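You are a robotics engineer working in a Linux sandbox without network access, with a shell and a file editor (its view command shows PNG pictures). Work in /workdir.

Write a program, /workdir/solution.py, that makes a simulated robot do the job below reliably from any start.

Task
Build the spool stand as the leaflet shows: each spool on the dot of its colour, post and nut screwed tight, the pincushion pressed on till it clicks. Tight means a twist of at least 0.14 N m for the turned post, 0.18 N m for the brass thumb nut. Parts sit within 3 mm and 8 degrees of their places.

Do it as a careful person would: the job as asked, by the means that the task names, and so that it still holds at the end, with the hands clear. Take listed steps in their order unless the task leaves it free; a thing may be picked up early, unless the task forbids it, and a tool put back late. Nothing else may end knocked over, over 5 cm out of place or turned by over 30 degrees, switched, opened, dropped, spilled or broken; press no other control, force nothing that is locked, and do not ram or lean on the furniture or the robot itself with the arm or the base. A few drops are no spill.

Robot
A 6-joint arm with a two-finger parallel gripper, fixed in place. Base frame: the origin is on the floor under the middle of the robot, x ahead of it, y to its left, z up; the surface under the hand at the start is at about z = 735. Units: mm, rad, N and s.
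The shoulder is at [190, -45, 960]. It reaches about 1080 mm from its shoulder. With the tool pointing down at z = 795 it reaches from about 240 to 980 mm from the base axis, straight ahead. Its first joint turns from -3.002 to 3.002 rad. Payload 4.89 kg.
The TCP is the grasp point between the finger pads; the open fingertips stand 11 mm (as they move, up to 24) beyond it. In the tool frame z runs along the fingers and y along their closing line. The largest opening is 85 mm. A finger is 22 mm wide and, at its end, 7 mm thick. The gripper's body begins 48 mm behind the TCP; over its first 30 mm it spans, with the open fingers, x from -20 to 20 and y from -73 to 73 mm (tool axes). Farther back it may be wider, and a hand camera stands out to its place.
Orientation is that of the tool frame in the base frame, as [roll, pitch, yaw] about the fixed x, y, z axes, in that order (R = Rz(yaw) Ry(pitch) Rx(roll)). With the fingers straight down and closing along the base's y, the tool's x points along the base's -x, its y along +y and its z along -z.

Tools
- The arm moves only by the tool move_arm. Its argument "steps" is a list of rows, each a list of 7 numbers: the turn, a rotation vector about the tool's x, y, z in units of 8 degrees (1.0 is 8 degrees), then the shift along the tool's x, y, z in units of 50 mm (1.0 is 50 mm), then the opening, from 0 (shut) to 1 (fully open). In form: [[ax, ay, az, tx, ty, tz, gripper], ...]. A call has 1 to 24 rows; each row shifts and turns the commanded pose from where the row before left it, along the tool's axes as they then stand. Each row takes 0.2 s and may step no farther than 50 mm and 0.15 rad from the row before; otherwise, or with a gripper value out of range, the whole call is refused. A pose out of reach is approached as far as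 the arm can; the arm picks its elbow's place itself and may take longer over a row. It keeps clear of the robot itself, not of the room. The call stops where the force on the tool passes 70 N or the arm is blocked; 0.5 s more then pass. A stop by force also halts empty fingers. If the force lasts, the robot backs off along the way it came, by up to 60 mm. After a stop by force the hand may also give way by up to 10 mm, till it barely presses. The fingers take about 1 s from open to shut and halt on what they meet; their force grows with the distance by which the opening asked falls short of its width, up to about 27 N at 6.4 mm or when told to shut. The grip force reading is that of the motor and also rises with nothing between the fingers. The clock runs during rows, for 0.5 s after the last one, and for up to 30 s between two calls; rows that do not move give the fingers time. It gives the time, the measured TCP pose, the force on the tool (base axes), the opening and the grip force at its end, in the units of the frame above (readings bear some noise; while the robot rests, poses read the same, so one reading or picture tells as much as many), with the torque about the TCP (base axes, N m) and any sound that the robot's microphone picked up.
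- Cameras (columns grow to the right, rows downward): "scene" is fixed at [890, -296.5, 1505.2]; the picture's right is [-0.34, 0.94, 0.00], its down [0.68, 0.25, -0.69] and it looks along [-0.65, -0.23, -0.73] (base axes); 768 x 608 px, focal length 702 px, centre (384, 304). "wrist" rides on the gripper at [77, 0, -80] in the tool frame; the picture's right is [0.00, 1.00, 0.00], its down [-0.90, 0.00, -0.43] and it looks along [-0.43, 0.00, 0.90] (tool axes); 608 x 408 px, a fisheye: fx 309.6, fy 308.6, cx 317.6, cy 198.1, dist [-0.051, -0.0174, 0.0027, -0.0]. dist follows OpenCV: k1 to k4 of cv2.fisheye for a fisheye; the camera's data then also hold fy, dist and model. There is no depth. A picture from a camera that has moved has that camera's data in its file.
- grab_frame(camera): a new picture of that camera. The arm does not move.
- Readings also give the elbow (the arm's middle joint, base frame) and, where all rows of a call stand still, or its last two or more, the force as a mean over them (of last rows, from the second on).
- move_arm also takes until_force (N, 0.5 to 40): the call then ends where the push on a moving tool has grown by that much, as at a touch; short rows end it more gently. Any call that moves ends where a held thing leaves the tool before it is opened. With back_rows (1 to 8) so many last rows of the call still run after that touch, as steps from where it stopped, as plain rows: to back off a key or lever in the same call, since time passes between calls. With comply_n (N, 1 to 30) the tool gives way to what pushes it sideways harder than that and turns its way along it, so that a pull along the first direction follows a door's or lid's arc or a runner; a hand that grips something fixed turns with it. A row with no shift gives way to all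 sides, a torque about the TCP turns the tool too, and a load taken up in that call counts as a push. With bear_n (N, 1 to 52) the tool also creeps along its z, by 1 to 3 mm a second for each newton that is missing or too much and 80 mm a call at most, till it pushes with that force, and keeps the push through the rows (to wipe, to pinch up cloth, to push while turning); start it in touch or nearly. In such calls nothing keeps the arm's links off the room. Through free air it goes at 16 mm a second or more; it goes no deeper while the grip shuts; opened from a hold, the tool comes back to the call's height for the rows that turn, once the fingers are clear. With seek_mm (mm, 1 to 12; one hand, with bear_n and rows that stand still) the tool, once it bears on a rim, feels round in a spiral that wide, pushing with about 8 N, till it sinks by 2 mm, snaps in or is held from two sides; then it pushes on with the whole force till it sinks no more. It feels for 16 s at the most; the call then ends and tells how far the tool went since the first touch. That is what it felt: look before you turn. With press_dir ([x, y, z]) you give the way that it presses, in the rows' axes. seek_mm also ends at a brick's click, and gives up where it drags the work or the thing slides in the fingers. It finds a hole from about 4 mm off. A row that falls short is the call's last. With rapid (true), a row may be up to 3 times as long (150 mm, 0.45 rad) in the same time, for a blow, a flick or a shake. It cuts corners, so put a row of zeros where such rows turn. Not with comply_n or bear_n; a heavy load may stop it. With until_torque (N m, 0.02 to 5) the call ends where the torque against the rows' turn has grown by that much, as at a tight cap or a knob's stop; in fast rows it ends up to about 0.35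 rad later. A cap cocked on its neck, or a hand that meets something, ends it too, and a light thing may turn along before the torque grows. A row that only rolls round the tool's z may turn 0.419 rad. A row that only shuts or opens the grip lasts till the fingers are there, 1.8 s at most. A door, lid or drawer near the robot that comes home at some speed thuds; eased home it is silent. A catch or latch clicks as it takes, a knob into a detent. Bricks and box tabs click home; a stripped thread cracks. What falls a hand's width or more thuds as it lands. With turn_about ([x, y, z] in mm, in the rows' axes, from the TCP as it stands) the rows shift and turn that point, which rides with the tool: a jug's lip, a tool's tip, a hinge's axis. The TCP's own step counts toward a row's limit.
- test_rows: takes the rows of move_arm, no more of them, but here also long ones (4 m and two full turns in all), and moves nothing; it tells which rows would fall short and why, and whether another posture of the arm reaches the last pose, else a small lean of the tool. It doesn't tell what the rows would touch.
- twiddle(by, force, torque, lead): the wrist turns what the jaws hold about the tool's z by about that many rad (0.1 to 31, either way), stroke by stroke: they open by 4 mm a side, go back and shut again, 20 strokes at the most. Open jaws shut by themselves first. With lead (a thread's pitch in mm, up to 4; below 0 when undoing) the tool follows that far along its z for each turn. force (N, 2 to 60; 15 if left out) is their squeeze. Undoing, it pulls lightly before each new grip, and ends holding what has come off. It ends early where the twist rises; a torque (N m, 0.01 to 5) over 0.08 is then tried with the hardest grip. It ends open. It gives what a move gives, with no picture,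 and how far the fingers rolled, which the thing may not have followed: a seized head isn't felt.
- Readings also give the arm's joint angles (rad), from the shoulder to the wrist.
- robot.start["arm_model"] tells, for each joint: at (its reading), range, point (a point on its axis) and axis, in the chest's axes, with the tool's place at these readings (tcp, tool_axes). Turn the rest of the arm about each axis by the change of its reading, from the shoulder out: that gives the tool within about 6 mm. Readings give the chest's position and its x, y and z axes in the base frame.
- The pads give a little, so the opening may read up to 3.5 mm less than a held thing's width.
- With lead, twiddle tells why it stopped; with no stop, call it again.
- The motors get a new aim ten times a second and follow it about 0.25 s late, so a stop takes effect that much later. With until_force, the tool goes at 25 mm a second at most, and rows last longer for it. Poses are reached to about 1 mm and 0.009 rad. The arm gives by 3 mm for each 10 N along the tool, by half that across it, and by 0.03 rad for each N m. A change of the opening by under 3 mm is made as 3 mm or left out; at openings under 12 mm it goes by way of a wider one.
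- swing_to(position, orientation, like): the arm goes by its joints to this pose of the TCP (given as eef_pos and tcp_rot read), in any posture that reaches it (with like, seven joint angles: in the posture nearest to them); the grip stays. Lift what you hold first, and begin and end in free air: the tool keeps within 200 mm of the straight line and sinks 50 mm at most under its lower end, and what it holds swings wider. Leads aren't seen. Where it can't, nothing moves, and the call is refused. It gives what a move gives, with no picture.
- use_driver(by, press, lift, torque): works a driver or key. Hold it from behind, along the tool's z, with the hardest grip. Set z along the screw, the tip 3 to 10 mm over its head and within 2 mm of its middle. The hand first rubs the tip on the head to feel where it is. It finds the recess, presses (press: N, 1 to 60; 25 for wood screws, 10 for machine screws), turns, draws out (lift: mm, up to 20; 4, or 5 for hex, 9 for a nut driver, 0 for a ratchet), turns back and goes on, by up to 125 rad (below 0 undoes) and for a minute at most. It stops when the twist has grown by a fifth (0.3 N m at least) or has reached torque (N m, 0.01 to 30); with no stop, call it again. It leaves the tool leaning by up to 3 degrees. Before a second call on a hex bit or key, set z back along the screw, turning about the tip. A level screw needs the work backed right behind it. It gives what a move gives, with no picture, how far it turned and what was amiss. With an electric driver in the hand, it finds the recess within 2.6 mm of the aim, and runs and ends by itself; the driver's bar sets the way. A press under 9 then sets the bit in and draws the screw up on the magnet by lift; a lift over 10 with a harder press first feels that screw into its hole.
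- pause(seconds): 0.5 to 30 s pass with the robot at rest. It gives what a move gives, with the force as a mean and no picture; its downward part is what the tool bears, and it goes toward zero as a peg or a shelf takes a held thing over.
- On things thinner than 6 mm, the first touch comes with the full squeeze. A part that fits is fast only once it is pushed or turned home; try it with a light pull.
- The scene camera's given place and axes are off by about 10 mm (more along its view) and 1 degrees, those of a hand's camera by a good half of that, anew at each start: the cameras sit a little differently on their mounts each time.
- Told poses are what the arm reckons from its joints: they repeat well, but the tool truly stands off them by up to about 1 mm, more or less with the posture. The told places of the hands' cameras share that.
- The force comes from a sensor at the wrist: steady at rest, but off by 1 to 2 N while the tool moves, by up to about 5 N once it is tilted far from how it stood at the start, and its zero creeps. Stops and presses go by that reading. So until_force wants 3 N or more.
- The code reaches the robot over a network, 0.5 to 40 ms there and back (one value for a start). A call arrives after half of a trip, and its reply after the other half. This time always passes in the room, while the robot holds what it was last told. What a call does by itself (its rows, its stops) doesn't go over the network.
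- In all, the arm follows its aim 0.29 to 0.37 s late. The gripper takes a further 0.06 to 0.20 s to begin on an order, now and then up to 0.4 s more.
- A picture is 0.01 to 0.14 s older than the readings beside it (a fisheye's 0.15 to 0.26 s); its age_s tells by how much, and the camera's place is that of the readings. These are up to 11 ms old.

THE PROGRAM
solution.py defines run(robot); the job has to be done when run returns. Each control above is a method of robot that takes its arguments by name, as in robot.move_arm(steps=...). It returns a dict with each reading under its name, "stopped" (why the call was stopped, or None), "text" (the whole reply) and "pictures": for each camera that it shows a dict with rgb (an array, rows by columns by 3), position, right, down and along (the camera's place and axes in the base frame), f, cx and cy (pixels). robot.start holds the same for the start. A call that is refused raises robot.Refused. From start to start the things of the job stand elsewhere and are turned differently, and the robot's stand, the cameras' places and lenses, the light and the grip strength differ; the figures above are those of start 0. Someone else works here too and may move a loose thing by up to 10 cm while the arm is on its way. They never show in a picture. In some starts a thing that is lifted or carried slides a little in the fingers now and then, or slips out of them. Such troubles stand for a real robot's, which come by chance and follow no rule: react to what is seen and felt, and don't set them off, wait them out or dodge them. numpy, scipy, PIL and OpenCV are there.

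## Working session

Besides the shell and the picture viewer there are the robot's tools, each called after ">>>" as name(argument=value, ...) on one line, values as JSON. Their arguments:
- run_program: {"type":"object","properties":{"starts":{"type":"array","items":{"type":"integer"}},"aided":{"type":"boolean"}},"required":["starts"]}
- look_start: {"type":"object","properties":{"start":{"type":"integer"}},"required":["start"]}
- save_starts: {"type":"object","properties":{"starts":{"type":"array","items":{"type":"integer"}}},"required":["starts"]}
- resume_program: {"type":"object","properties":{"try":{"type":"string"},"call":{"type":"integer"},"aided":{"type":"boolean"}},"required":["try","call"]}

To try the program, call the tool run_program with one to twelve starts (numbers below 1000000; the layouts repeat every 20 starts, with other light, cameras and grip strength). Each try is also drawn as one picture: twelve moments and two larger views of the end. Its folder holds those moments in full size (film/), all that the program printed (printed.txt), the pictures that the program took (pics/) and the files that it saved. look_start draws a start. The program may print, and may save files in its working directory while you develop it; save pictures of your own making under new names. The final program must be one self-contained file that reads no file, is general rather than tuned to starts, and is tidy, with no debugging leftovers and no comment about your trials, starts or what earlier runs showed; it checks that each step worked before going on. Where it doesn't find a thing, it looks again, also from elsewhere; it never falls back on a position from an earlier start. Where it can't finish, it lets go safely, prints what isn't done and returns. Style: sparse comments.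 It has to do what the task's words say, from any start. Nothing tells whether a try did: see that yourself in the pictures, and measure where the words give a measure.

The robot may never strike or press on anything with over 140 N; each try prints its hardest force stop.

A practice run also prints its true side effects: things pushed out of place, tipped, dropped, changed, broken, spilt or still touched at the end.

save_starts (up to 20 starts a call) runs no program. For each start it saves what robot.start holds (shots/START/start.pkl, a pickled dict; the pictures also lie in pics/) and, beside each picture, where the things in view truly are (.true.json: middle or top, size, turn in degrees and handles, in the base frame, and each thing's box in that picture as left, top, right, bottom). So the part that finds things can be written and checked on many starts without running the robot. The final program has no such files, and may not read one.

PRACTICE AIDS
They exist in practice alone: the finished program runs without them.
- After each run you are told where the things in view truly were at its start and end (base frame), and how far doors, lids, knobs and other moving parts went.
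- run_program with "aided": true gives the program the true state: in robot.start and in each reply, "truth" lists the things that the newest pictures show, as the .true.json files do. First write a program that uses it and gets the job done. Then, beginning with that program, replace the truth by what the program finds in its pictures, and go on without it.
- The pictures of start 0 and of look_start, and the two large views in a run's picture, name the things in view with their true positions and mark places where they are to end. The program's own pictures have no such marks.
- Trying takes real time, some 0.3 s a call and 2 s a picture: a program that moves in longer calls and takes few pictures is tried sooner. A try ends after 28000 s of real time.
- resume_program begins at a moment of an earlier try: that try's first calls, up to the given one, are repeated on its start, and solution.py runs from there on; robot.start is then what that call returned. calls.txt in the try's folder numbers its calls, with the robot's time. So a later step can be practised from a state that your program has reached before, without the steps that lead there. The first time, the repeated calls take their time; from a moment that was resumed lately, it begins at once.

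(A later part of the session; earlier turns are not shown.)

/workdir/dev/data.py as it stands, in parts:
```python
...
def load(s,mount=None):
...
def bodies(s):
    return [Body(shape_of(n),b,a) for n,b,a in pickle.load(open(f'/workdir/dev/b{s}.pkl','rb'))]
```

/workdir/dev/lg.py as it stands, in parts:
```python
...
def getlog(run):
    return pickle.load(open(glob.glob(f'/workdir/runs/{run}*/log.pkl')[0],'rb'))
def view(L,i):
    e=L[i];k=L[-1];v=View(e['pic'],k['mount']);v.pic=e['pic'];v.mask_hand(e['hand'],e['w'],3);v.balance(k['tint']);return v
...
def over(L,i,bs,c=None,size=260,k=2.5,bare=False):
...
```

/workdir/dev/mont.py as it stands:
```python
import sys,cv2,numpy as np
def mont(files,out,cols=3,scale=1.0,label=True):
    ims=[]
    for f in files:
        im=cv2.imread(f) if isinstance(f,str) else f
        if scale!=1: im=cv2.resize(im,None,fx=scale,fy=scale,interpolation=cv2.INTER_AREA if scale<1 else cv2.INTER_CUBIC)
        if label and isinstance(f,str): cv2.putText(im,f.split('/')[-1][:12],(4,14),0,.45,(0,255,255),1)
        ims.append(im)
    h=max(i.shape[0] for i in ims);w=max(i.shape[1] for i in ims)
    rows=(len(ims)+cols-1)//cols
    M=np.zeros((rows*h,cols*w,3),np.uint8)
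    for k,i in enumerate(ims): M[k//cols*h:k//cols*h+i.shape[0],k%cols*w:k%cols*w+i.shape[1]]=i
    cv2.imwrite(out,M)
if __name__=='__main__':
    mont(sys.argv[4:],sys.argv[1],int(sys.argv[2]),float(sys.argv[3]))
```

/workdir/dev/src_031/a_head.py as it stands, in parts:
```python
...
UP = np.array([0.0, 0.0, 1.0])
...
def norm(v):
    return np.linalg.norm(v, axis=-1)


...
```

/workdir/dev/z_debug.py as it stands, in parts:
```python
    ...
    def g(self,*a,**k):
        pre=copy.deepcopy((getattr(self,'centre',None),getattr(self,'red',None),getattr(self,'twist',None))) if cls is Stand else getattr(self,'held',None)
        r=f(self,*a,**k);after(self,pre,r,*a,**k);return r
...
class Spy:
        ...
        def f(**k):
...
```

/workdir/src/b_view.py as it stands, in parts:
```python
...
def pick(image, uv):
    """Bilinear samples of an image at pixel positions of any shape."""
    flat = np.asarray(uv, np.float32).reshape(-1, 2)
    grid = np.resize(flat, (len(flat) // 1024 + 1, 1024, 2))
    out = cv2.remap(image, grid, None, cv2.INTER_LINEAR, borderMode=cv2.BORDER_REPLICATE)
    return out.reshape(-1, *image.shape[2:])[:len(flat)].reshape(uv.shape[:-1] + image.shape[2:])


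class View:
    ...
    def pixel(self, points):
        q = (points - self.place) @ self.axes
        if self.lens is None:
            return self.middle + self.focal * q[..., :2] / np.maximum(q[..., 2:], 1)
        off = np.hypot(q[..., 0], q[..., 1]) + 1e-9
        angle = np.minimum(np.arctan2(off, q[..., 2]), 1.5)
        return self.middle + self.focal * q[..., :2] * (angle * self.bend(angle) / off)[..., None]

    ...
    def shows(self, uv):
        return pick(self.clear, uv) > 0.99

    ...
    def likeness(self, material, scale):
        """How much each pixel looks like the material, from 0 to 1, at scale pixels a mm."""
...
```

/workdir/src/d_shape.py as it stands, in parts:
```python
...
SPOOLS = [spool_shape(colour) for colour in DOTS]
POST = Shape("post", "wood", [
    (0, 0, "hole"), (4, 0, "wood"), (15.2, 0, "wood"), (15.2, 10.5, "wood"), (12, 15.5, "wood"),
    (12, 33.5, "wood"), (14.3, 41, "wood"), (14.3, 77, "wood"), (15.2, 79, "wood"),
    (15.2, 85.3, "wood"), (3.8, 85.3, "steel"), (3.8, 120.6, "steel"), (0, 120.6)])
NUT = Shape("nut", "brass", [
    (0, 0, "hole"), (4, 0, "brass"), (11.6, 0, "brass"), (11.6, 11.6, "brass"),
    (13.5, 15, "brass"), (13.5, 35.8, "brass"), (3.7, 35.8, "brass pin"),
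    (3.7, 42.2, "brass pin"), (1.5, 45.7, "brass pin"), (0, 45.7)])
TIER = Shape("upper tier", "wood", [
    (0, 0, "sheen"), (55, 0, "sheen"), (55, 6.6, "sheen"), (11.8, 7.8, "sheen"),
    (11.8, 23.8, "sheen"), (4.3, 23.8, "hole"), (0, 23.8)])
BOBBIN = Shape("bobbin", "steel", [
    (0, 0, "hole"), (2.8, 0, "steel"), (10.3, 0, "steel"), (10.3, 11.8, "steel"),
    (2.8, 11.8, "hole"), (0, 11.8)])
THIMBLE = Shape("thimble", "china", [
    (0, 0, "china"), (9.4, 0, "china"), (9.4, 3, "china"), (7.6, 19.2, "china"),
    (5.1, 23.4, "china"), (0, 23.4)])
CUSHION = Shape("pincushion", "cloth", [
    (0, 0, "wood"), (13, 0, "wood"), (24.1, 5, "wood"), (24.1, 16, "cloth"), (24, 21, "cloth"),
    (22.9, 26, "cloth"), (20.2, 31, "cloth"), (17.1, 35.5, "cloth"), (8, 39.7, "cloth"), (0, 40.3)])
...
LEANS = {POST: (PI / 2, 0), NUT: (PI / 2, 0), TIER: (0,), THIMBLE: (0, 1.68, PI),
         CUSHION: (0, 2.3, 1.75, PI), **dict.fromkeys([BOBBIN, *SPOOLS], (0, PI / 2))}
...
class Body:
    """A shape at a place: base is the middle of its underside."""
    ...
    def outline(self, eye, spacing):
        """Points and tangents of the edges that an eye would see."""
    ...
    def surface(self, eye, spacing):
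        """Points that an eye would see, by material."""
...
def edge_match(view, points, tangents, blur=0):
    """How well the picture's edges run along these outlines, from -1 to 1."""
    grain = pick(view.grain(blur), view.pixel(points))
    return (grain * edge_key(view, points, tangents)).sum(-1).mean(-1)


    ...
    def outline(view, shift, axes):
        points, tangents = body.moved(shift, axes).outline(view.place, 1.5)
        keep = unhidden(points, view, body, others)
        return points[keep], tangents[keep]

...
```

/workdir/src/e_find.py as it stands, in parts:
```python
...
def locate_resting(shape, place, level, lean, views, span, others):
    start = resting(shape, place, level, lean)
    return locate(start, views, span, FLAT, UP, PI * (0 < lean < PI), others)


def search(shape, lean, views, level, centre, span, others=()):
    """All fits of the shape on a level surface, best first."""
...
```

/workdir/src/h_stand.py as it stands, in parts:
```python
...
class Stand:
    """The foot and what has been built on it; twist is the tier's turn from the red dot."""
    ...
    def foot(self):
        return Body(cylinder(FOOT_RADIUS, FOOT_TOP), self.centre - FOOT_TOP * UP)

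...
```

```bash
cd /workdir; grep -v -E "track|stand True" runs/034_start21/printed.txt | cut -c1-200 | head -120; cat dev/t_lean.py; cat dev/data.py; nproc
```

```text
[56s p13] STOCK pos_(295,-451) upp(194,-615) pin(166,-481) nut_(331,-729) red(658,-514) ora(366,-427) yel(593,-501) gre(619,-590) blu(586,-416) pur(706,-591) thi(93,-489) bob(474,-441) bob(416,-447) b
===== red spool
[90s p14]  confirm red spool 0.67 [ 657.8 -515.   754. ] lean 0.0 d [-0.1 -0.9  0. ]  err[ 0.8 -1.  -1. ] tilt0
[97s p15] TAKE red spool w 29.3 0.49 held [ 0.1 -1.  40.1] tilt -0.00 pose [ 1. -0.  0.]
drop from [ 574.1 -671.3  837.9   -2.9    1.4    0. ]
[130s p18] STOCK pos_(295,-451) upp(194,-615) pin(166,-481) nut_(331,-729) ora(366,-427) yel(593,-501) gre(619,-590) blu(586,-416) pur(706,-591) thi(93,-489) bob(474,-441) bob(416,-447) bob(710,-447) 
[141s p19]  confirm red spool 0.30 [ 602.5 -670.6  748.6] lean 1.6 d [2.5 1.1 0. ]  err[-0.5 -0.6 -0.4] tilt90
[148s p20] TAKE red spool w 30.0 0.26 held [10.3 -0.7 32.8] tilt -0.57 pose [-2.7  1.   0. ]
[159s p20] SET DOWN [ 590.3 -665.9  754. ] [0. 0. 1.]
[164s p21]  confirm red spool 0.67 [ 590.1 -663.8  754. ] lean 0.0 d [-0.3  2.1  0. ]  err[ 0.1 -0.8 -1. ] tilt180
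[170s p22] TAKE red spool w 30.0 0.44 held [-0.1 -1.  41.3] tilt 0.01 pose [-1.3  0.  -0. ]
[177s p22] SET DOWN [ 590.3 -665.9  754. ] [0. 0. 1.]
===== bobbin
[181s p23]  confirm bobbin 0.66 [ 474.1 -440.9  740. ] lean 0.0 d [-0.2  0.5  0. ]  err[ 0.1 -0.9 -1. ] tilt0
[188s p24] TAKE bobbin w 20.3 0.54 held [-0.1 -0.9 26.4] tilt -0.00 pose [-1.3 -0.  -0. ]
drop from [ 517.5 -454.4  828.2   -2.9    1.4    0. ]
[194s p24]     ['heard: thud'] [0.3, 1.4, -0.1]
[215s p27] STOCK pos_(295,-451) upp(194,-615) pin(166,-481) nut_(331,-729) ora(366,-427) yel(593,-501) gre(619,-590) blu(586,-416) pur(706,-591) thi(93,-489) bob?(416,-447) bob?(710,-447) bob?(518,-72
[226s p28]  confirm bobbin 0.42 [ 592.6 -446.2  744.4] lean 1.6 d [0.6 0.4 0. ]  err[ 0.6 -1.2 -0.6] tilt90
[232s p29] TAKE bobbin w 20.7 0.03 held [-9.8 -1.1 16.7] tilt 1.57 pose [-1.2 -0.  -0. ]
[243s p29] SET DOWN [ 650.3 -465.9  744.4] [0.8 0.6 0. ]
[252s p30]  confirm bobbin 0.30 [ 652.4 -464.1  744.4] lean 1.6 d [2.1 1.8 0. ]  err[-0.6 -0.1 -0.6] tilt90
[258s p31] TAKE bobbin w 20.3 0.37 held [-0.5 -1.  23.8] tilt -0.57 pose [0.8 1.  0. ]
[269s p31] SET DOWN [ 530.3 -465.9  740. ] [0. 0. 1.]
[272s p32]  confirm bobbin 0.49 [ 529.2 -466.8  740. ] lean 0.0 d [-1.2 -0.9  0. ]  err[ 0.2 -0.8 -1. ] tilt0
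[278s p33] TAKE bobbin w 20.3 0.48 held [ 0.1 -1.  26.5] tilt -0.00 pose [ 0.3 -0.   0. ]
[286s p33] SET DOWN [ 530.3 -465.9  740. ] [0. 0. 1.]
===== thimble
[292s p34]  confirm thimble 0.59 [  93.6 -489.4  745.8] lean 0.0 d [0.3 0.  0. ]  err[ 0.6 -0.4 -1.2] tilt0
[298s p35] TAKE thimble w 18.4 0.53 held [ 4.8 -1.  29.1] tilt -0.29 pose [-1.6 -0.3  0. ]
drop from [ 295.4 -561.   838.2   -1.8    1.4    0. ]
[304s p35]     ['heard: thud'] [1.0, 0.5, -2.9]
[326s p38] STOCK pos_(295,-451) upp(194,-615) pin(166,-481) nut_(331,-729) ora(366,-427) yel(593,-501) gre(619,-590) blu(586,-416) pur(706,-591) bob(416,-447) bob(710,-447) bob(518,-724) red(590,-666)
[333s p39]  confirm thimble 0.48 [ 309.3 -472.6  742.5] lean 1.7 d [-0.2  0.1  0. ]  err[-0.7  0.4 -1.5] tilt90
[340s p40] TAKE thimble w 15.2 0.25 held [-2.   1.1 33.6] tilt -1.03 pose [-1.4  0.7 -0.3]
[340s p40]    stop: stopped in row 2: the held thing left the tool; the commanded pose is now the measured one [313.7, -480.4, 816.5]
thimble the thimble slipped out
[357s p43] STOCK pos_(295,-451) upp(194,-615) pin(166,-481) nut_(331,-729) ora(366,-427) yel(593,-501) gre(619,-590) blu(586,-416) pur(706,-591) bob(416,-447) bob(710,-447) bob(518,-724) red(590,-666)
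[364s p44]  confirm thimble 0.42 [ 300.1 -475.2  742.5] lean 1.7 d [0.  0.4 0. ]  err[ 0.1  0.8 -1.5] tilt90
[371s p45] TAKE thimble w 14.4 0.28 held [-3.  -1.7 35.3] tilt -0.94 pose [-1.5  0.7 -0.4]
[378s p45]   TOUCH [-2.6  2.4  1.4] [0.3, 0.0, -1.6] [-1.8  0.7  0. ]
[380s p45] SET DOWN [ 310.3 -545.9  742.5] [-0.1 -1.  -0.1]
[384s p46]  confirm thimble 0.56 [ 304.9 -543.   742.5] lean 1.7 d [-5.5  2.9  0. ]  err[ 0.9 -0.  -1.5] tilt90
[390s p47] TAKE thimble w 17.3 0.44 held [ 0.6  1.1 29. ] tilt -0.58 pose [-1.8  1.1  0. ]
[401s p47] SET DOWN [ 310.3 -565.9  745.8] [0. 0. 1.]
[405s p48]  confirm thimble 0.63 [ 309.5 -565.4  745.8] lean 0.0 d [-0.8  0.5  0. ]  err[ 0.5 -0.4 -1.2] tilt0
[411s p49] TAKE thimble w 16.7 0.51 held [-0.  -0.6 29.7] tilt 0.00 pose [-2.4  0.  -0. ]
[418s p49] SET DOWN [ 310.3 -565.9  745.8] [0. 0. 1.]
===== pincushion
[422s p50]  confirm pincushion 0.62 [ 167.  -480.8  754.3] lean 0.0 d [ 0.6 -0.2  0. ]  err[-0.  -0.8  0.3] tilt0
[429s p51] TAKE pincushion w 47.7 0.56 held [-0.3 -1.  23.6] tilt -0.00 pose [-2.4 -0.   0. ]
drop from [ 173.  -467.2  814.7   -0.8    1.4    0. ]
[458s p54] STOCK pos_(295,-451) upp(194,-615) nut_(331,-729) ora(366,-427) yel(593,-501) gre(619,-590) blu(586,-416) pur(706,-591) bob(416,-447) bob(710,-447) bob(518,-724) red(590,-666) bob(530,-466)
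[462s p55]  confirm pincushion 0.28 [ 214.5 -485.3  754.3] lean 0.0 d [0.3 1.  0. ]  err[ 2.5 -1.3 -3.7] tilt140
[470s p56] TAKE pincushion w 48.1 0.20 held [ 0.1 -1.7 24.1] tilt 0.00 pose [ 0.3  0.  -0. ]
[479s p56] SET DOWN [ 170.3 -465.9  754.3] [0. 0. 1.]
===== green spool
[485s p57]  confirm green spool 0.63 [ 619.  -589.4  754. ] lean 0.0 d [-0.3  0.7  0. ]  err[ 1.  -0.4 -1. ] tilt0
[492s p58] TAKE green spool w 29.6 0.46 held [ 0.8 -0.8 40.2] tilt -0.00 pose [ 0.3 -0.  -0. ]
drop from [ 662.1 -532.9  837.4   -2.4    1.4    0. ]
[500s p58]     ['heard: thud'] [0.5, 1.3, -2.0]
[522s p61] STOCK pos_(295,-451) upp(194,-615) nut_(331,-729) ora(366,-427) yel(593,-501) blu(586,-416) pur(706,-591) bob(416,-447) bob(710,-447) bob(518,-724) red(590,-666) bob(530,-466) thi(310,-566)
green spool the green spool is not where it was
[571s p70] STOCK pos_(295,-451) upp(194,-615) nut_(331,-729) ora(366,-427) yel(593,-501) blu(586,-416) pur(706,-591) bob(416,-447) bob(710,-447) bob(518,-724) red(590,-666) bob(530,-466) thi(310,-566)
[600s p74] STOCK pos_(295,-451) upp(194,-615) nut_(331,-729) ora(366,-427) yel(593,-501) blu(586,-416) pur(706,-591) bob(416,-447) bob(710,-447) bob(518,-724) red(590,-666) bob(530,-466) thi(310,-566)
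[600s p74] STOCK pos_(295,-451) upp(194,-615) nut_(331,-729) ora(366,-427) yel(593,-501) blu(586,-416) pur(706,-591) bob(416,-447) bob(710,-447) bob(518,-724) red(590,-666) bob(530,-466) thi(310,-566)
[645s p82] STOCK pos_(295,-451) upp(194,-615) nut_(331,-729) ora(366,-427) yel(593,-501) blu(586,-416) pur(706,-591) bob(416,-447) bob(710,-447) bob(518,-724) red(590,-666) bob(530,-466) thi(310,-566)
[677s p86] STOCK pos_(295,-451) upp(194,-615) nut_(331,-729) ora(366,-427) yel(593,-501) blu(586,-416) pur(706,-591) bob(416,-447) bob(710,-447) bob(518,-724) red(590,-666) bob(530,-466) thi(310,-566)
[677s p86] STOCK pos_(295,-451) upp(194,-615) nut_(331,-729) ora(366,-427) yel(593,-501) blu(586,-416) pur(706,-591) bob(416,-447) bob(710,-447) bob(518,-724) red(590,-666) bob(530,-466) thi(310,-566)
[720s p94] STOCK pos_(295,-451) upp(194,-615) nut_(331,-729) ora(366,-427) yel(593,-501) blu(586,-416) pur(706,-591) bob(416,-447) bob(710,-447) bob(518,-724) red(590,-666) bob(530,-466) thi(310,-566)
[731s p95]  confirm green spool 0.50 [ 673.1 -514.7  748.6] lean 1.6 d [1.7 0.5 0. ]  err[ 1.1 -0.7 -0.4] tilt90
[738s p96] TAKE green spool w 30.0 0.25 held [21.4 -1.1 15.7] tilt -1.57 pose [-3.  0. -0.]
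[748s p96] SET DOWN [ 650.3 -545.9  748.6] [-0.7 -0.7  0. ]
[758s p97]  confirm green spool 0.35 [ 650.2 -544.8  748.6] lean 1.6 d [-0.2  1.1  0. ]  err[ 0.2 -0.8 -0.4] tilt90
[764s p98] TAKE green spool w 30.0 0.33 held [10.  -1.  31.8] tilt -0.57 pose [ 0.8  1.  -0. ]
[775s p98] SET DOWN [ 610.3 -585.9  754. ] [0. 0. 1.]
[779s p99]  confirm green spool 0.63 [ 608.8 -586.9  754. ] lean 0.0 d [-1.6 -1.   0. ]  err[-0.2 -0.9 -1. ] tilt180
[785s p100] TAKE green spool w 30.0 0.46 held [ 0.9 -0.8 40. ] tilt 0.00 pose [ 0.8  0.  -0. ]
[793s p100] SET DOWN [ 610.3 -585.9  754. ] [0. 0. 1.]
===== pincushion
[798s p101]  confirm pincushion 0.27 [ 172.5 -461.8  754.3] lean 0.0 d [2.2 4.2 0. ]  err[ 2.5 -0.8 -2.7] tilt132
[806s p102] TAKE pincushion w 47.7 0.24 held [ 0.4 -1.7 24.6] tilt 0.00 pose [0.3 0.  0. ]
drop from [ 174.6 -465.4  814.6   -0.8    1.4    0. ]
[834s p105] STOCK pos_(295,-451) upp(194,-615) nut_(331,-729) ora(366,-427) yel(593,-501) blu(586,-416) pur(706,-591) bob(416,-447) bob(710,-447) bob(518,-724) red(590,-666) bob(530,-466) thi(310,-566
[838s p106]  confirm pincushion 0.34 [ 117.1 -411.6  754.3] lean 0.0 d [ 7.3 -0.7  0. ]  err[ 3.1 -0.6 -3.7] tilt92
[846s p107] TAKE pincushion w 45.6 0.26 held [-1.3 -2.6 24.3] tilt 0.00 pose [ 0.3  0.  -0. ]
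[855s p107] SET DOWN [ 150.3 -465.9  754.3] [0. 0. 1.]
===== thimble
[859s p108]  confirm thimble 0.62 [ 308.9 -566.4  745.8] lean 0.0 d [-1.4 -0.5  0. ]  err[-0.1 -1.4 -1.2] tilt0
[866s p109] TAKE thimble w 18.1 0.46 held [-0.2 -1.1 30.5] tilt -0.01 pose [ 0.3 -0.   0. ]
drop from [ 307.3 -581.3  868.7   -0.3    1.4    0. ]
[870s p109]     ['heard: thud'] [2.9, 0.1, -1.4]
[894s p112] STOCK pos_(295,-451) upp(194,-615) nut_(331,-729) ora(366,-427) yel(593,-501) blu(586,-416) pur(706,-591) bob(416,-447) bob(710,-447) bob(518,-724) red(590,-666) bob(530,-466) gre(610,-586
[898s p113]  confirm thimble 0.50 [ 286.3 -629.9  742.5] lean 1.7 d [-1.1  0.3  0. ]  err[ 0.3 -1.9 -1.5] tilt90
[905s p114] TAKE thimble w 16.7 0.39 held [-11.1   0.4  16.3] tilt 1.68 pose [-0.7 -0.  -0. ]
[918s p114] SET DOWN [ 310.3 -565.9  742.5] [-0.2 -1.  -0.1]
[926s p115]  confirm thimble 0.55 [ 309.3 -566.4  742.5] lean 1.7 d [-1.  -0.5  0. ]  err[ 0.3 -0.4 -1.5] tilt90
[932s p116] TAKE thimble w 16.7 0.46 held [ 0.6  0.4 29.8] tilt -0.58 pose [-1.8  1.1 -0. ]
[943s p116] SET DOWN [ 310.3 -585.9  745.8] [0. 0. 1.]
[947s p117]  confirm thimble 0.62 [ 310.1 -585.5  745.8] lean 0.0 d [-0.3  0.4  0. ]  err[ 0.1 -0.5 -1.2] tilt0
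[953s p118] TAKE thimble w 16.7 0.48 held [ 0.4 -0.7 29.8] tilt -0.00 pose [-2.4 -0.  -0. ]
[960s p118] SET DOWN [ 310.3 -585.9  745.8] [0. 0. 1.]
cpu 110
                                                                                                                                                                                                        
from lg import *
L=getlog('031_start26');ims=[]
for p in (139,140,247,120,276):
    v=view(L,p-1);s=stand(L,p-1);t=[t for t in L[p-1]['truth'] if 'pincushion' in t['name']][0]
    out=[];t0=time.process_time()
    for lean in LEANS[CUSHION]:
        sc,b=locate_resting(CUSHION,np.array(t['centre'])+[3,-3,0],734.5,lean,[v],14,s.bodies());out.append((sc,lean,b))
    sc,lean,b=max(out,key=lambda o:o[0]);print(p,['%.2f'%o[0] for o in out],lean,b.middle-t['centre'],b.axis,t['yaw'],t['tilt'],'%.1fs'%(time.process_time()-t0))
    ims.append(over(L,p-1,[b],size=160,k=2.5))
mont(ims,'a.png',3)
import pickle,glob,json,time,os,sys
sys.path.insert(0,'/workdir/dev')
for f in sorted(glob.glob('/workdir/src/[a-y]_*.py')): exec(compile(open(f).read(),f,'exec'))
from mont import mont
np.set_printoptions(precision=2,suppress=True,linewidth=200)
def rpy2R(r): return turn([0,0,r[2]])@turn([0,r[1],0])@turn([r[0],0,0])
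def raw(s):
    f=[g for g in glob.glob(f'/workdir/runs/01[789]_start{s}/log.pkl')][0]
    return pickle.load(open(f,'rb'))
def load(s,mount=None):
    log,T=raw(s);V=[]
    if mount is None: mount=np.load(f'/workdir/dev/cal{s}.npy')[4:]
    for tag,pic,r,pose in log:
        v=View(pic,mount);v.tag=tag;v.r=r;v.pose=pose;v.pic=pic
        v.w={'survey':0,'cal':85}.get(tag,44);v.mask_hand((pose[:3],hand_axes(*pose[3:])),v.w,3);V.append(v)
    if os.path.exists(f'/workdir/dev/cal{s}.npy'):
        tt=table_tint([v for v in V if v.tag=='cal'],np.load(f'/workdir/dev/cal{s}.npy')[:4])
        for v in V: v.balance(tt)
    return V,T
def bgr(v): return np.clip(v.raw[:,:,::-1],0,255).astype(np.uint8).copy()
def shape_of(n):
    for k,sh in (('turned post',POST),('thumb nut',NUT),('upper tier',TIER),('bobbin',BOBBIN),('thimble',THIMBLE),('pincushion',CUSHION)):
        if k in n: return sh
    if 'wooden spool' in n: return SPOOLS[list(DOTS).index(n.split()[0])]
def draw(im,v,b,k=1,o=(0,0),col=(0,255,0)):
    P,_=b.outline(v.place,2)
    for p in (v.pixel(P)-o+.5)*k-.5: cv2.circle(im,(int(round(p[0])),int(round(p[1]))),0 if k<3 else 1,col,-1)
def crop(v,b,size=60,k=4,outline=True):
    c=v.pixel(b.middle).astype(int);o=c-size//2
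    im=cv2.resize(cv2.getRectSubPix(v.pic['rgb'][:,:,::-1].copy(),(size,size),(float(o[0]+size/2-.5),float(o[1]+size/2-.5))),None,fx=k,fy=k,interpolation=cv2.INTER_CUBIC)
    if outline: draw(im,v,b,k,o)
    return im
def bodies(s):
    return [Body(shape_of(n),b,a) for n,b,a in pickle.load(open(f'/workdir/dev/b{s}.pkl','rb'))]
2
```

```bash
cd /workdir/dev; cat > t_ly.py <<'E'
from lg import *
L=getlog('034_start21');ims=[]
def tb(p,name,shape):
    t=[t for t in L[p-1]['truth'] if name in t['name'] and 'leaflet' not in t['name']][0]
    return t
for p,name,shape in ((19,'red wooden',SPOOLS[0]),(62,'green wooden',SPOOLS[3]),(95,'green wooden',SPOOLS[3]),(97,'green wooden',SPOOLS[3]),(55,'pincushion',CUSHION),(101,'pincushion',CUSHION),(106,'pincushion',CUSHION),(56,'pincushion',CUSHION),(107,'pincushion',CUSHION)):
    v=view(L,p-1);t=tb(p,name,shape);print(p,t['centre'],t['yaw'],t['tilt'],{k:x for k,x in t.items() if k not in('centre','yaw','tilt','name')})
    b=Body(shape,np.array(t['centre'])-UP*shape.height/2)
    ims.append(over(L,p-1,[b],size=170,k=2.5,bare=True))
mont(ims,'a.png',3)
E
python3 t_ly.py
```

```text
19 [603.0, -670.0, 749.0] -64.0 90 {'size': [30.0, 29.0, 40.0], 'foot_top_z': [731.0, 768.0]}
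62 [672.0, -514.0, 749.0] 99.0 90 {'size': [30.0, 29.0, 40.0], 'foot_top_z': [735.0, 764.0]}
95 [672.0, -514.0, 749.0] 99.0 90 {'size': [30.0, 29.0, 40.0], 'foot_top_z': [735.0, 764.0]}
97 [650.0, -544.0, 749.0] 135.0 90 {'size': [30.0, 29.0, 40.0], 'foot_top_z': [735.0, 764.0]}
55 [212.0, -484.0, 758.0] 42.0 140 {'size': [48.0, 48.0, 39.0], 'foot_top_z': [722.0, 793.0]}
101 [170.0, -461.0, 757.0] 39.0 132 {'size': [48.0, 48.0, 39.0], 'foot_top_z': [722.0, 792.0]}
106 [114.0, -411.0, 758.0] 45.0 92 {'size': [48.0, 48.0, 39.0], 'foot_top_z': [724.0, 793.0]}
56 [213.0, -486.0, 758.0] 42.0 139 {'size': [48.0, 48.0, 39.0], 'foot_top_z': [722.0, 793.0]}
107 [114.0, -413.0, 759.0] 42.0 92 {'size': [48.0, 48.0, 39.0], 'foot_top_z': [724.0, 793.0]}
```

View /workdir/dev/a.png

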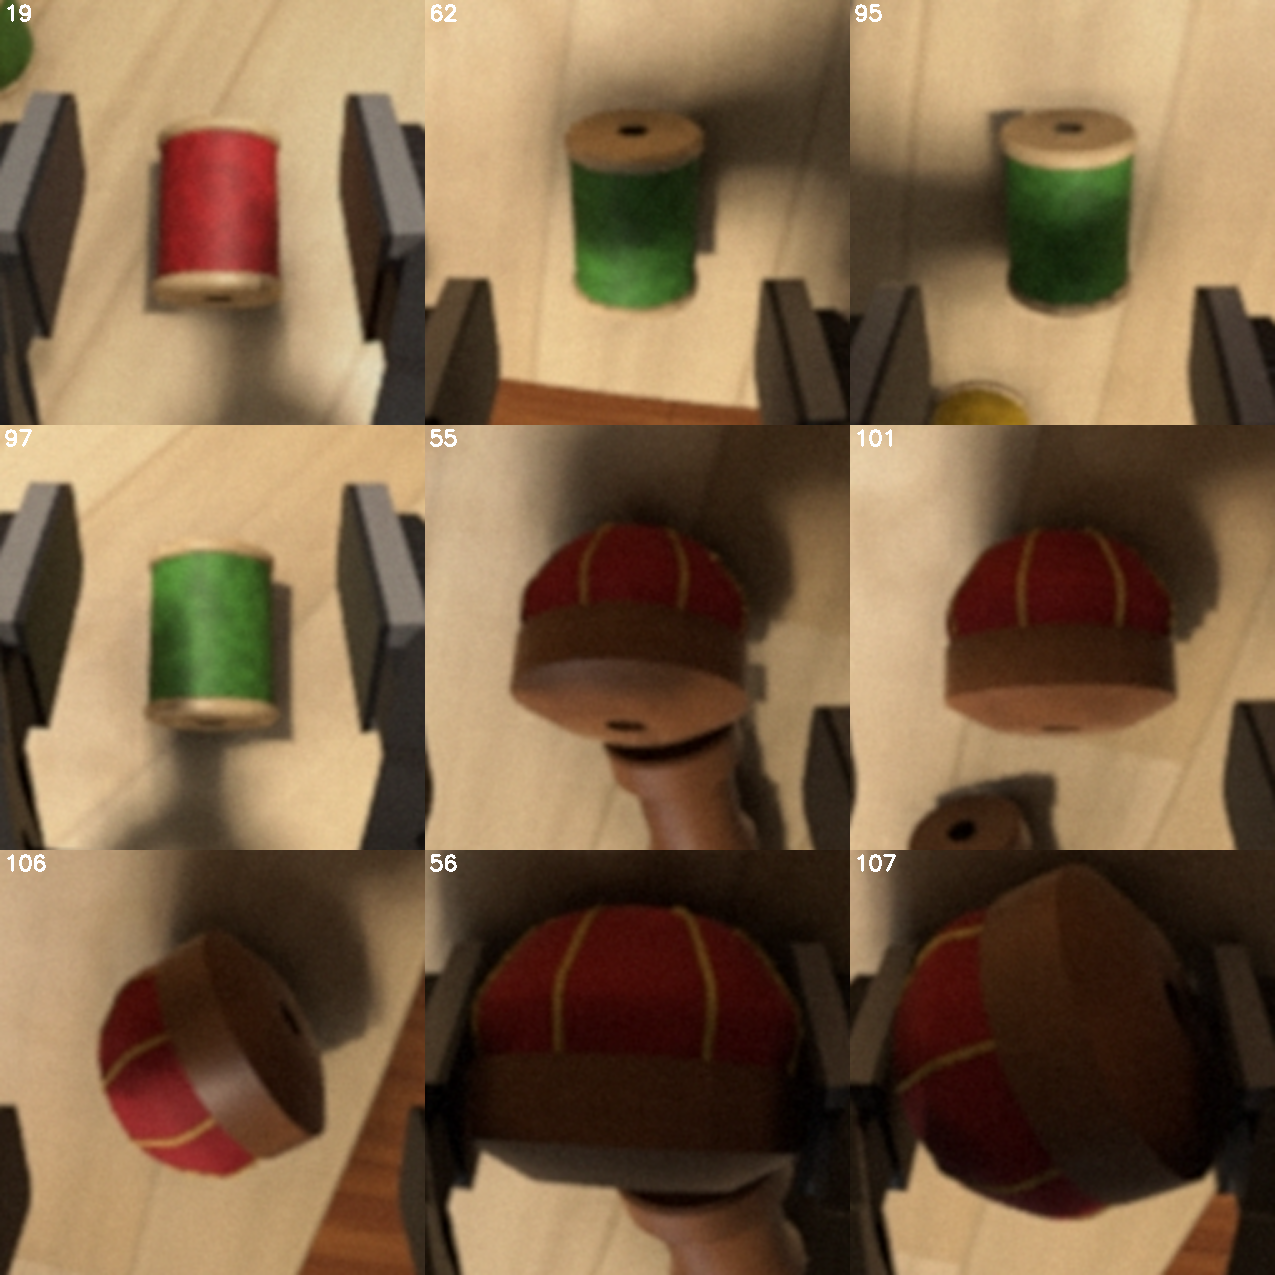

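```bash
cd /workdir/dev; cat > t_ly2.py <<'E'
from lg import *
L=getlog('034_start21');L2=getlog('031_start26');ims=[]
def tb(L,p,name):
    return [t for t in L[p-1]['truth'] if name in t['name'] and 'leaflet' not in t['name']][0]
def parts(b,v):
    sp=max(b.shape.size/7,2.5);P,T=b.outline(v.place,sp);k=v.shows(v.pixel(P));o='edge %.2f'%edge_match(v,P[k],T[k])
    for m,P in b.surface(v.place,1.6*sp).items():
        if len(P):
            uv=v.pixel(P);o+=f' | {m} n{len(P)} %.2f'%pick(v.likeness(m,v.focal[0]/norm(v.place-b.middle)),uv).mean()+str(np.median(pick(v.tint,uv),0))
    return o
for LL,p,name,shape in ((L,19,'red wooden',SPOOLS[0]),(L,62,'green wooden',SPOOLS[3]),(L,95,'green wooden',SPOOLS[3]),(L,97,'green wooden',SPOOLS[3]),(L,55,'pincushion',CUSHION),(L,101,'pincushion',CUSHION),(L,106,'pincushion',CUSHION),(L,50,'pincushion',CUSHION),(L2,139,'pincushion',CUSHION),(L2,247,'pincushion',CUSHION),(L2,120,'pincushion',CUSHION),(L2,276,'pincushion',CUSHION)):
    v=view(LL,p-1);t=tb(LL,p,name);print(p,t['centre'],t['yaw'],t['tilt'])
    out=[]
    for lean in sorted(set(LEANS[shape])|{np.radians(t['tilt'])}):
        sc,b=locate_resting(shape,np.array(t['centre'])+[2,-2,0],734.2,lean,[v],14,[]);out.append((sc,b,lean))
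        if sc>.15: print('    %.2f %.2f'%(lean,sc),b.middle-t['centre'],parts(b,v))
    b=[o for o in out if o[2]==np.radians(t['tilt'])][0][1]
    ims.append(over(LL,p-1,[b],size=130,k=2.5))
mont(ims,'a.png',4)
E
python3 t_ly2.py
```

```text
19 [603.0, -670.0, 749.0] -64.0 90
    1.57 0.29 [ 0.2  -0.32 -0.3 ] edge 0.55 | red n38 0.39[0.93 0.25]
62 [672.0, -514.0, 749.0] 99.0 90
    1.57 0.22 [-3.46 -0.91 -0.3 ] edge 0.38 | hole n10 0.48[ 0.16 -0.25] | pale n19 0.42[ 0.14 -0.2 ] | green n35 0.57[-0.54 -0.52]
95 [672.0, -514.0, 749.0] 99.0 90
    1.57 0.49 [ 0.93 -0.55 -0.3 ] edge 0.70 | hole n10 1.00[ 0.1  -0.13] | pale n19 0.40[ 0.1  -0.14] | green n36 0.62[-0.57 -0.55]
97 [650.0, -544.0, 749.0] 135.0 90
    1.57 0.34 [ 0.05 -0.73 -0.3 ] edge 0.53 | green n37 0.54[-0.55 -0.51]
55 [212.0, -484.0, 758.0] 42.0 140
    0.00 0.28 [ 2.43 -1.22 -3.65] edge 0.52 | wood n3 0.63[ 0.26 -0.11] | cloth n46 0.32[ 0.39 -0.13]
    1.75 0.27 [-2.37 -1.59 -0.03] edge 0.50 | wood n11 0.94[ 0.27 -0.16] | cloth n23 0.29[ 0.83 -0.12]
    2.30 0.28 [ 5.99 -0.88 -0.82] edge 0.51 | wood n37 0.36[ 0.44 -0.17]
    2.44 0.29 [ 2.26 -2.2  -1.05] edge 0.47 | wood n37 0.44[ 0.4  -0.23]
    3.14 0.35 [-0.61 -1.21 -3.65] edge 0.45 | wood n42 0.52[ 0.34 -0.15] | cloth n1 0.96[ 0.54 -0.14]
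101 [170.0, -461.0, 757.0] 39.0 132
    0.00 0.28 [ 2.26 -0.48 -2.65] edge 0.54 | wood n4 0.56[ 0.24 -0.22] | cloth n46 0.32[ 0.39 -0.2 ]
    1.75 0.23 [-2.51  0.64  0.97] edge 0.41 | wood n11 0.81[ 0.23 -0.13] | cloth n24 0.32[ 1.06 -0.13]
    2.30 0.26 [-1.6  -1.27  0.18] edge 0.55 | wood n20 0.85[ 0.3  -0.21] | cloth n16 0.21[ 1.13 -0.11]
    2.30 0.26 [-1.45 -1.44  0.18] edge 0.55 | wood n20 0.85[ 0.3  -0.22] | cloth n16 0.23[ 1.13 -0.12]
    3.14 0.20 [ 0.27 -0.83 -2.65] edge 0.38 | wood n42 0.46[ 0.32 -0.14] | cloth n2 0.30[ 0.64 -0.27]
106 [114.0, -411.0, 758.0] 45.0 92
    0.00 0.34 [ 3.14 -0.72 -3.65] edge 0.47 | wood n5 0.65[ 0.28 -0.24] | cloth n47 0.49[ 0.42 -0.11]
    1.61 0.57 [ 0.25 -1.95  0.22] edge 0.65 | wood n23 0.66[ 0.36 -0.3 ] | cloth n18 0.75[ 0.87 -0.07]
    1.75 0.33 [-0.07 -1.75 -0.03] edge 0.37 | wood n34 0.66[ 0.34 -0.2 ] | cloth n16 0.74[0.91 0.13]
    2.30 0.29 [ 0.87  0.1  -0.82] edge 0.48 | wood n37 0.43[ 0.38 -0.15]
    3.14 0.18 [-3.76  0.13 -3.65] edge 0.34 | wood n42 0.45[ 0.34 -0.13] | cloth n2 0.28[ 0.24 -0.2 ]
50 [167.0, -480.0, 754.0] -73.0 0
    0.00 0.62 [ 0.03 -0.75  0.35] edge 0.78 | wood n3 0.59[ 0.2 -0.2] | cloth n44 0.78[0.95 0.15]
    1.75 0.33 [3.83 2.75 3.97] edge 0.49 | wood n12 0.42[ 0.34 -0.16] | cloth n24 0.88[0.98 0.24]
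    2.30 0.20 [2.59 2.02 3.18] edge 0.49 | wood n37 0.24[ 0.49 -0.05]
    3.14 0.20 [3.04 5.48 0.35] edge 0.56 | wood n40 0.19[0.8 0. ]
139 [441.0, -377.0, 757.0] -145.0 132
    0.00 0.34 [ 0.01 -3.15 -2.65] edge 0.49 | wood n6 0.59[ 0.15 -0.12] | cloth n47 0.48[ 0.32 -0.17]
    1.75 0.31 [-1.58  0.32  0.97] edge 0.40 | wood n11 0.60[ 0.25 -0.18] | cloth n27 0.55[ 0.61 -0.18]
    2.30 0.49 [-1.38  0.49  0.18] edge 0.56 | wood n20 0.87[ 0.28 -0.21] | cloth n16 0.66[1.   0.03]
    2.30 0.49 [-1.31  0.42  0.18] edge 0.56 | wood n20 0.87[ 0.28 -0.21] | cloth n16 0.66[1.   0.03]
    3.14 0.25 [-0.71 -1.69 -2.65] edge 0.33 | wood n43 0.49[ 0.3  -0.17] | cloth n2 0.88[ 0.74 -0.04]
247 [522.0, -577.0, 757.0] -129.0 132
    0.00 0.27 [ 1.11 -3.62 -2.65] edge 0.51 | wood n3 0.59[ 0.15 -0.15] | cloth n45 0.32[ 0.37 -0.1 ]
    1.75 0.25 [-1.22  0.42  0.97] edge 0.36 | wood n11 0.62[ 0.15 -0.08] | cloth n22 0.47[ 0.95 -0.07]
    2.30 0.36 [-0.17 -0.13  0.18] edge 0.58 | wood n20 0.81[ 0.23 -0.11] | cloth n16 0.35[0.94 0.02]
    2.30 0.35 [-0.17 -0.25  0.18] edge 0.57 | wood n20 0.81[ 0.24 -0.12] | cloth n16 0.35[0.96 0.02]
    3.14 0.26 [ 0.25 -2.18 -2.65] edge 0.36 | wood n41 0.46[ 0.24 -0.11] | cloth n1 0.93[ 0.68 -0.04]
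120 [209.0, -637.0, 754.0] 11.0 0
    0.00 0.64 [-0.44 -1.1   0.35] edge 0.76 | wood n5 0.70[ 0.19 -0.13] | cloth n46 0.79[0.85 0.16]
    1.75 0.23 [ 2.46 -0.96  3.97] edge 0.41 | wood n12 0.30[ 0.29 -0.05] | cloth n30 0.80[0.96 0.22]
    2.30 0.19 [ 3.27 -1.51  3.18] edge 0.42 | wood n37 0.27[0.48 0.  ]
    3.14 0.17 [3.84 1.75 0.35] edge 0.50 | wood n43 0.21[0.64 0.02] | cloth n1 0.24[ 0.21 -0.13]
276 [335.0, -406.0, 754.0] -168.0 0
    0.00 0.65 [-0.44 -1.4   0.35] edge 0.77 | wood n6 0.63[ 0.24 -0.29] | cloth n48 0.67[0.89 0.12]
    1.75 0.23 [-4.18  1.12  3.97] edge 0.41 | wood n10 0.30[ 0.5  -0.03] | cloth n24 0.63[0.97 0.08]
    2.30 0.19 [-3.46  0.77  3.18] edge 0.47 | wood n37 0.23[0.76 0.08]
```

```bash
cd /workdir; for d in runs/02[4-9]* runs/03[0-2]*; do echo "$d: $(grep -c 'slipped out' $d/printed.txt) slips; $(grep 'slipped out' $d/printed.txt | cut -d: -f1 | tr '\n' ',') changed $(grep -c CHANGED $d/printed.txt); $(grep -E 'Not done|is built' $d/printed.txt | cut -c1-60)"; done; cat dev/t_search.py; cat dev/t_col.py
```

```text
runs/024_start0: 0 slips;  changed 0; 
runs/025_start0: 0 slips;  changed 0; 
runs/025_start13: 0 slips;  changed 0; 
runs/026_start0: 0 slips;  changed 2; The spool stand is built.
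runs/026_start13: 0 slips;  changed 1; Not done: upper tier, nut, bobbin, bobbin, bobbin, bobbin, t
runs/026_start9: 0 slips;  changed 1; Not done: upper tier, nut, bobbin, bobbin, bobbin, bobbin, t
runs/027_start9: 0 slips;  changed 0; 
runs/028_start13: 0 slips;  changed 1; The spool stand is built.
runs/028_start3: 0 slips;  changed 0; The spool stand is built.
runs/028_start7: 0 slips;  changed 7; The spool stand is built.
runs/028_start9: 0 slips;  changed 0; Not done: bobbin, thimble, pincushion
runs/029_start13: 0 slips;  changed 0; 
runs/030_start13: 0 slips;  changed 0; 
runs/031_start22: 0 slips;  changed 2; The spool stand is built.
runs/031_start25: 0 slips;  changed 2; The spool stand is built.
runs/031_start26: 1 slips; bobbin, changed 6; The spool stand is built.
runs/031_start29: 0 slips;  changed 3; Not done: bobbin, bobbin, bobbin, thimble, pincushion
runs/031_start33: 1 slips; nut, changed 1; The spool stand is built.
runs/031_start39: 3 slips; upper tier,nut,bobbin, changed 2; The spool stand is built.
runs/032_start26: 0 slips;  changed 4; The spool stand is built.
runs/032_start39: 0 slips;  changed 1; The spool stand is built.
from data import *
for s in map(int,sys.argv[1:]):
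    V,T=load(s);B=bodies(s);foot=np.load(f'dev/cal{s}.npy')[:4];z=foot[2]-23.7;W=[v for v in V if v.tag in('survey','cal')];t=time.time();o=[]
    F=Body(FOOT,[*foot[:2],z])
    for sh in [POST,NUT,TIER,CUSHION,THIMBLE,BOBBIN]+SPOOLS:
        fits=search(sh,sh in(POST,NUT),W,z,foot,420,[F])
        tb=[b for b in B if b.shape is sh]
        def err(b): return min(norm(b.middle-t.middle)+20*norm(b.axis-t.axis) for t in tb)
        good=[max([(f[0],err(f[1])) for f in fits if norm(f[1].middle-t.middle)<6],default=(0,99)) for t in tb]
        bad=max([f[0] for f in fits if min(norm(f[1].middle-t.middle) for t in tb)>=6],default=0)
        o.append(f"{sh.name[:3]} {min(g[0] for g in good):.2f}/{bad:.2f}"+(f"!{max(g[1] for g in good):.0f}" if max(g[1] for g in good)>5 else ''))
    print(s,*o,round(time.time()-t),flush=True)
from data import *
S={};rng=np.random.default_rng(0)
for s in range(20):
    V,T=load(s);B=bodies(s);foot=np.load(f'dev/cal{s}.npy')[:4]
    tr=[np.array(t['centre']) for t in T if shape_of(t['name'])]
    off=np.median([b.middle-c for b,c in zip(B,tr)],0)*[1,1,0]
    for b,c in zip(B,tr): b.base[:2]+=(c+off-b.middle)[:2]
    pickle.dump([(t['name'],b.base,b.axis) for b,t in zip(B,[t for t in T if shape_of(t['name'])])],open(f'dev/b{s}.pkl','wb'))
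    C=[v for v in V if v.tag=='cal']
    ring=(foot[:3]+55*heading(foot[3]+np.arange(6)*PI/3))[:,None]+13*heading(np.arange(12)*PI/6)
    dots=np.median(np.concatenate([chroma(pick(v.rgb,v.pixel(ring))) for v in C],1),1)
    P=foot[:3]-[0,0,23.7]+np.concatenate([r*heading(np.arange(60)*PI/30) for r in (100,120,140,160)])
    tab=np.concatenate([pick(v.rgb,v.pixel(P))[v.shows(v.pixel(P))] for v in C]);ok=(tab.max(1)<245)&(tab.max(1)>120)
    cast=np.median(chroma(tab[ok]),0)
    print(s,dots.mean(0),cast,cast-dots.mean(0),round(ok.mean(),2),np.median(tab[:,1]).round())
    for v in V:
        for b in B:
            if norm(v.place-b.middle)>480 or not v.shows(v.pixel(b.middle)): continue
            for m,P in b.surface(v.place,6).items():
                P=P[unhidden(P,v,b,B)];uv=v.pixel(P);uv=uv[v.shows(uv)]
                if len(uv)==0: continue
                c=pick(v.rgb,uv)[rng.permutation(len(uv))[:8]]
                S.setdefault(m+('' if m not in('steel','hole') else b.shape.name[-3:]),[]).append(np.c_[chroma(c)-cast,c.max(1)])
        P=foot[:3]-[0,0,23.7]+np.c_[rng.uniform(-290,290,150),rng.uniform(-160,180,150),np.zeros(150)]
        P=P[np.all([~b.hides(P,v.place)&(norm(P-b.middle)>b.shape.radius+4) for b in B+[Body(FOOT,foot[:3]-[0,0,23.7])]],0)&(norm(P-v.place)<480)];uv=v.pixel(P);c=pick(v.rgb,uv[v.shows(uv)])
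        S.setdefault('table',[]).append(np.c_[chroma(c)-cast,c.max(1)])
S={k:np.concatenate(v) for k,v in S.items()};pickle.dump(S,open('dev/col.pkl','wb'))
ims=[]
for k,d in S.items():
    print(k,len(d),np.percentile(d[:,0],[5,50,95]),np.percentile(d[:,1],[5,50,95]),np.percentile(d[:,2],[5,50,95]).round())
    im=np.full((300,300,3),255,np.uint8)
    for g in np.arange(-1.5,1.6,.5): cv2.line(im,(int(130+g*100),0),(int(130+g*100),299),(200,200,200) if g else (0,0,0));cv2.line(im,(0,int(130-g*100)),(299,int(130-g*100)),(200,200,200) if g else (0,0,0))
    for a,b,l in d[rng.permutation(len(d))[:5000]]:
        x,y=int(130+a*100),int(130-b*100)
        if 0<=x<300 and 0<=y<300: im[y,x]=(255-l,60,l)
    cv2.putText(im,k,(4,16),0,.6,(0,0,0),1);ims.append(im)
mont(ims,'dev/a.png',6)
```

View /workdir/dev/a.png

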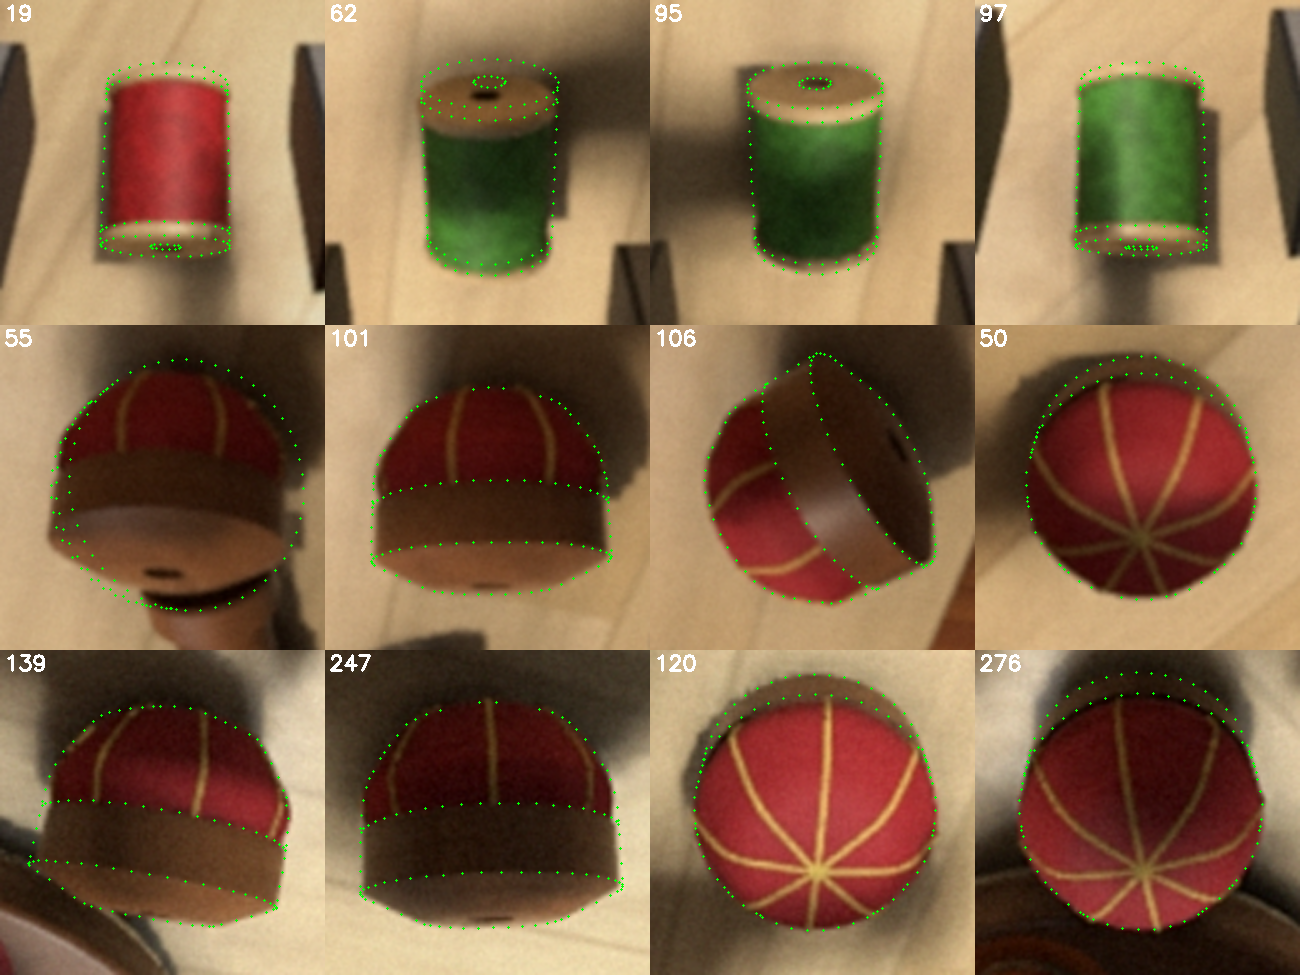

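```bash
cd /workdir/dev; cat > t_search.py <<'E'
from data import *
os.chdir('/workdir')
names=sys.argv[1].split(',')
for s in map(int,sys.argv[2:]):
    V,T=load(s);B=bodies(s);foot=np.load(f'dev/cal{s}.npy')[:4];z=foot[2]-23.7;W=[v for v in V if v.tag in('survey','cal')];t=time.time();o=[]
    F=Stand(foot).foot()
    for sh in [POST,NUT,TIER,CUSHION,THIMBLE,BOBBIN]+SPOOLS:
        if sh.name[:3] not in names and names!=['all']: continue
        fits=search(sh,LEANS[sh][0],W,z,foot,420,[F])
        tb=[b for b in B if b.shape is sh]
        def err(b): return min(norm(b.middle-t.middle)+20*norm(b.axis-t.axis) for t in tb)
        good=[max([(f[0],err(f[1])) for f in fits if norm(f[1].middle-t.middle)<6],default=(0,99)) for t in tb]
        bad=max([f[0] for f in fits if min(norm(f[1].middle-t.middle) for t in tb)>=6],default=0)
        o.append(f"{sh.name[:3]} {min(g[0] for g in good):.2f}/{bad:.2f}"+(f"!{max(g[1] for g in good):.0f}" if max(g[1] for g in good)>5 else ''))
    print(s,*o,round(time.time()-t),flush=True)
E
(python3 t_search.py pin,red,ora,yel,gre,blu,pur 0 1 2 3 4 5 6 7 8 9 > /tmp/s0.txt &  python3 t_search.py pin,red,ora,yel,gre,blu,pur 10 11 12 13 14 15 16 17 18 19 > /tmp/s1.txt; wait); cat /tmp/s0.txt /tmp/s1.txt | tee /tmp/before.txt
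```

```text
0 pin 0.62/0.15 red 0.65/0.08 ora 0.61/0.08 yel 0.50/0.07 gre 0.62/0.08 blu 0.53/0.06 pur 0.51/0.05 11
1 pin 0.57/0.19 red 0.46/0.13 ora 0.57/0.05 yel 0.59/0.06 gre 0.61/0.07 blu 0.61/0.10 pur 0.62/0.06 11
2 pin 0.80/0.14 red 0.61/0.08 ora 0.67/0.05 yel 0.60/0.06 gre 0.57/0.08 blu 0.66/0.06 pur 0.65/0.05 11
3 pin 0.73/0.20 red 0.55/0.12 ora 0.61/0.04 yel 0.56/0.07 gre 0.60/0.07 blu 0.62/0.07 pur 0.60/0.06 11
4 pin 0.76/0.19 red 0.72/0.07 ora 0.64/0.07 yel 0.66/0.08 gre 0.66/0.07 blu 0.62/0.05 pur 0.63/0.05 11
5 pin 0.77/0.22 red 0.55/0.10 ora 0.65/0.04 yel 0.60/0.10 gre 0.63/0.08 blu 0.63/0.10 pur 0.60/0.07 12
6 pin 0.73/0.20 red 0.61/0.07 ora 0.60/0.10 yel 0.63/0.12 gre 0.56/0.08 blu 0.60/0.07 pur 0.46/0.05 11
7 pin 0.75/0.26 red 0.51/0.11 ora 0.63/0.04 yel 0.18/0.06 gre 0.39/0.04 blu 0.50/0.06 pur 0.53/0.06 11
8 pin 0.70/0.20 red 0.64/0.09 ora 0.64/0.07 yel 0.62/0.22 gre 0.58/0.05 blu 0.55/0.04 pur 0.48/0.07 11
9 pin 0.46/0.14 red 0.56/0.08 ora 0.58/0.04 yel 0.51/0.06 gre 0.59/0.07 blu 0.50/0.06 pur 0.56/0.05 13
10 pin 0.69/0.26 red 0.54/0.12 ora 0.59/0.06 yel 0.63/0.11 gre 0.56/0.10 blu 0.55/0.09 pur 0.56/0.07 12
11 pin 0.74/0.18 red 0.54/0.07 ora 0.54/0.05 yel 0.63/0.14 gre 0.59/0.07 blu 0.49/0.12 pur 0.51/0.08 11
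12 pin 0.79/0.18 red 0.51/0.09 ora 0.62/0.08 yel 0.53/0.06 gre 0.52/0.07 blu 0.57/0.08 pur 0.65/0.05 11
13 pin 0.75/0.15 red 0.68/0.07 ora 0.44/0.04 yel 0.57/0.08 gre 0.48/0.08 blu 0.44/0.06 pur 0.42/0.04!5 11
14 pin 0.76/0.22 red 0.65/0.11 ora 0.67/0.04 yel 0.63/0.08 gre 0.50/0.06 blu 0.53/0.05 pur 0.51/0.05 11
15 pin 0.75/0.18 red 0.55/0.11 ora 0.57/0.04 yel 0.63/0.14 gre 0.64/0.08 blu 0.57/0.05 pur 0.54/0.05 12
16 pin 0.66/0.22 red 0.70/0.06 ora 0.58/0.04 yel 0.60/0.08 gre 0.68/0.08 blu 0.56/0.08 pur 0.45/0.05 11
17 pin 0.75/0.12 red 0.58/0.09 ora 0.54/0.08 yel 0.57/0.13 gre 0.65/0.09 blu 0.62/0.09 pur 0.59/0.05 12
18 pin 0.78/0.17 red 0.59/0.10 ora 0.59/0.06 yel 0.69/0.08 gre 0.55/0.13 blu 0.58/0.05 pur 0.55/0.06 13
19 pin 0.67/0.17 red 0.69/0.08 ora 0.64/0.03 yel 0.56/0.11 gre 0.55/0.08 blu 0.56/0.09 pur 0.54/0.05 14
```

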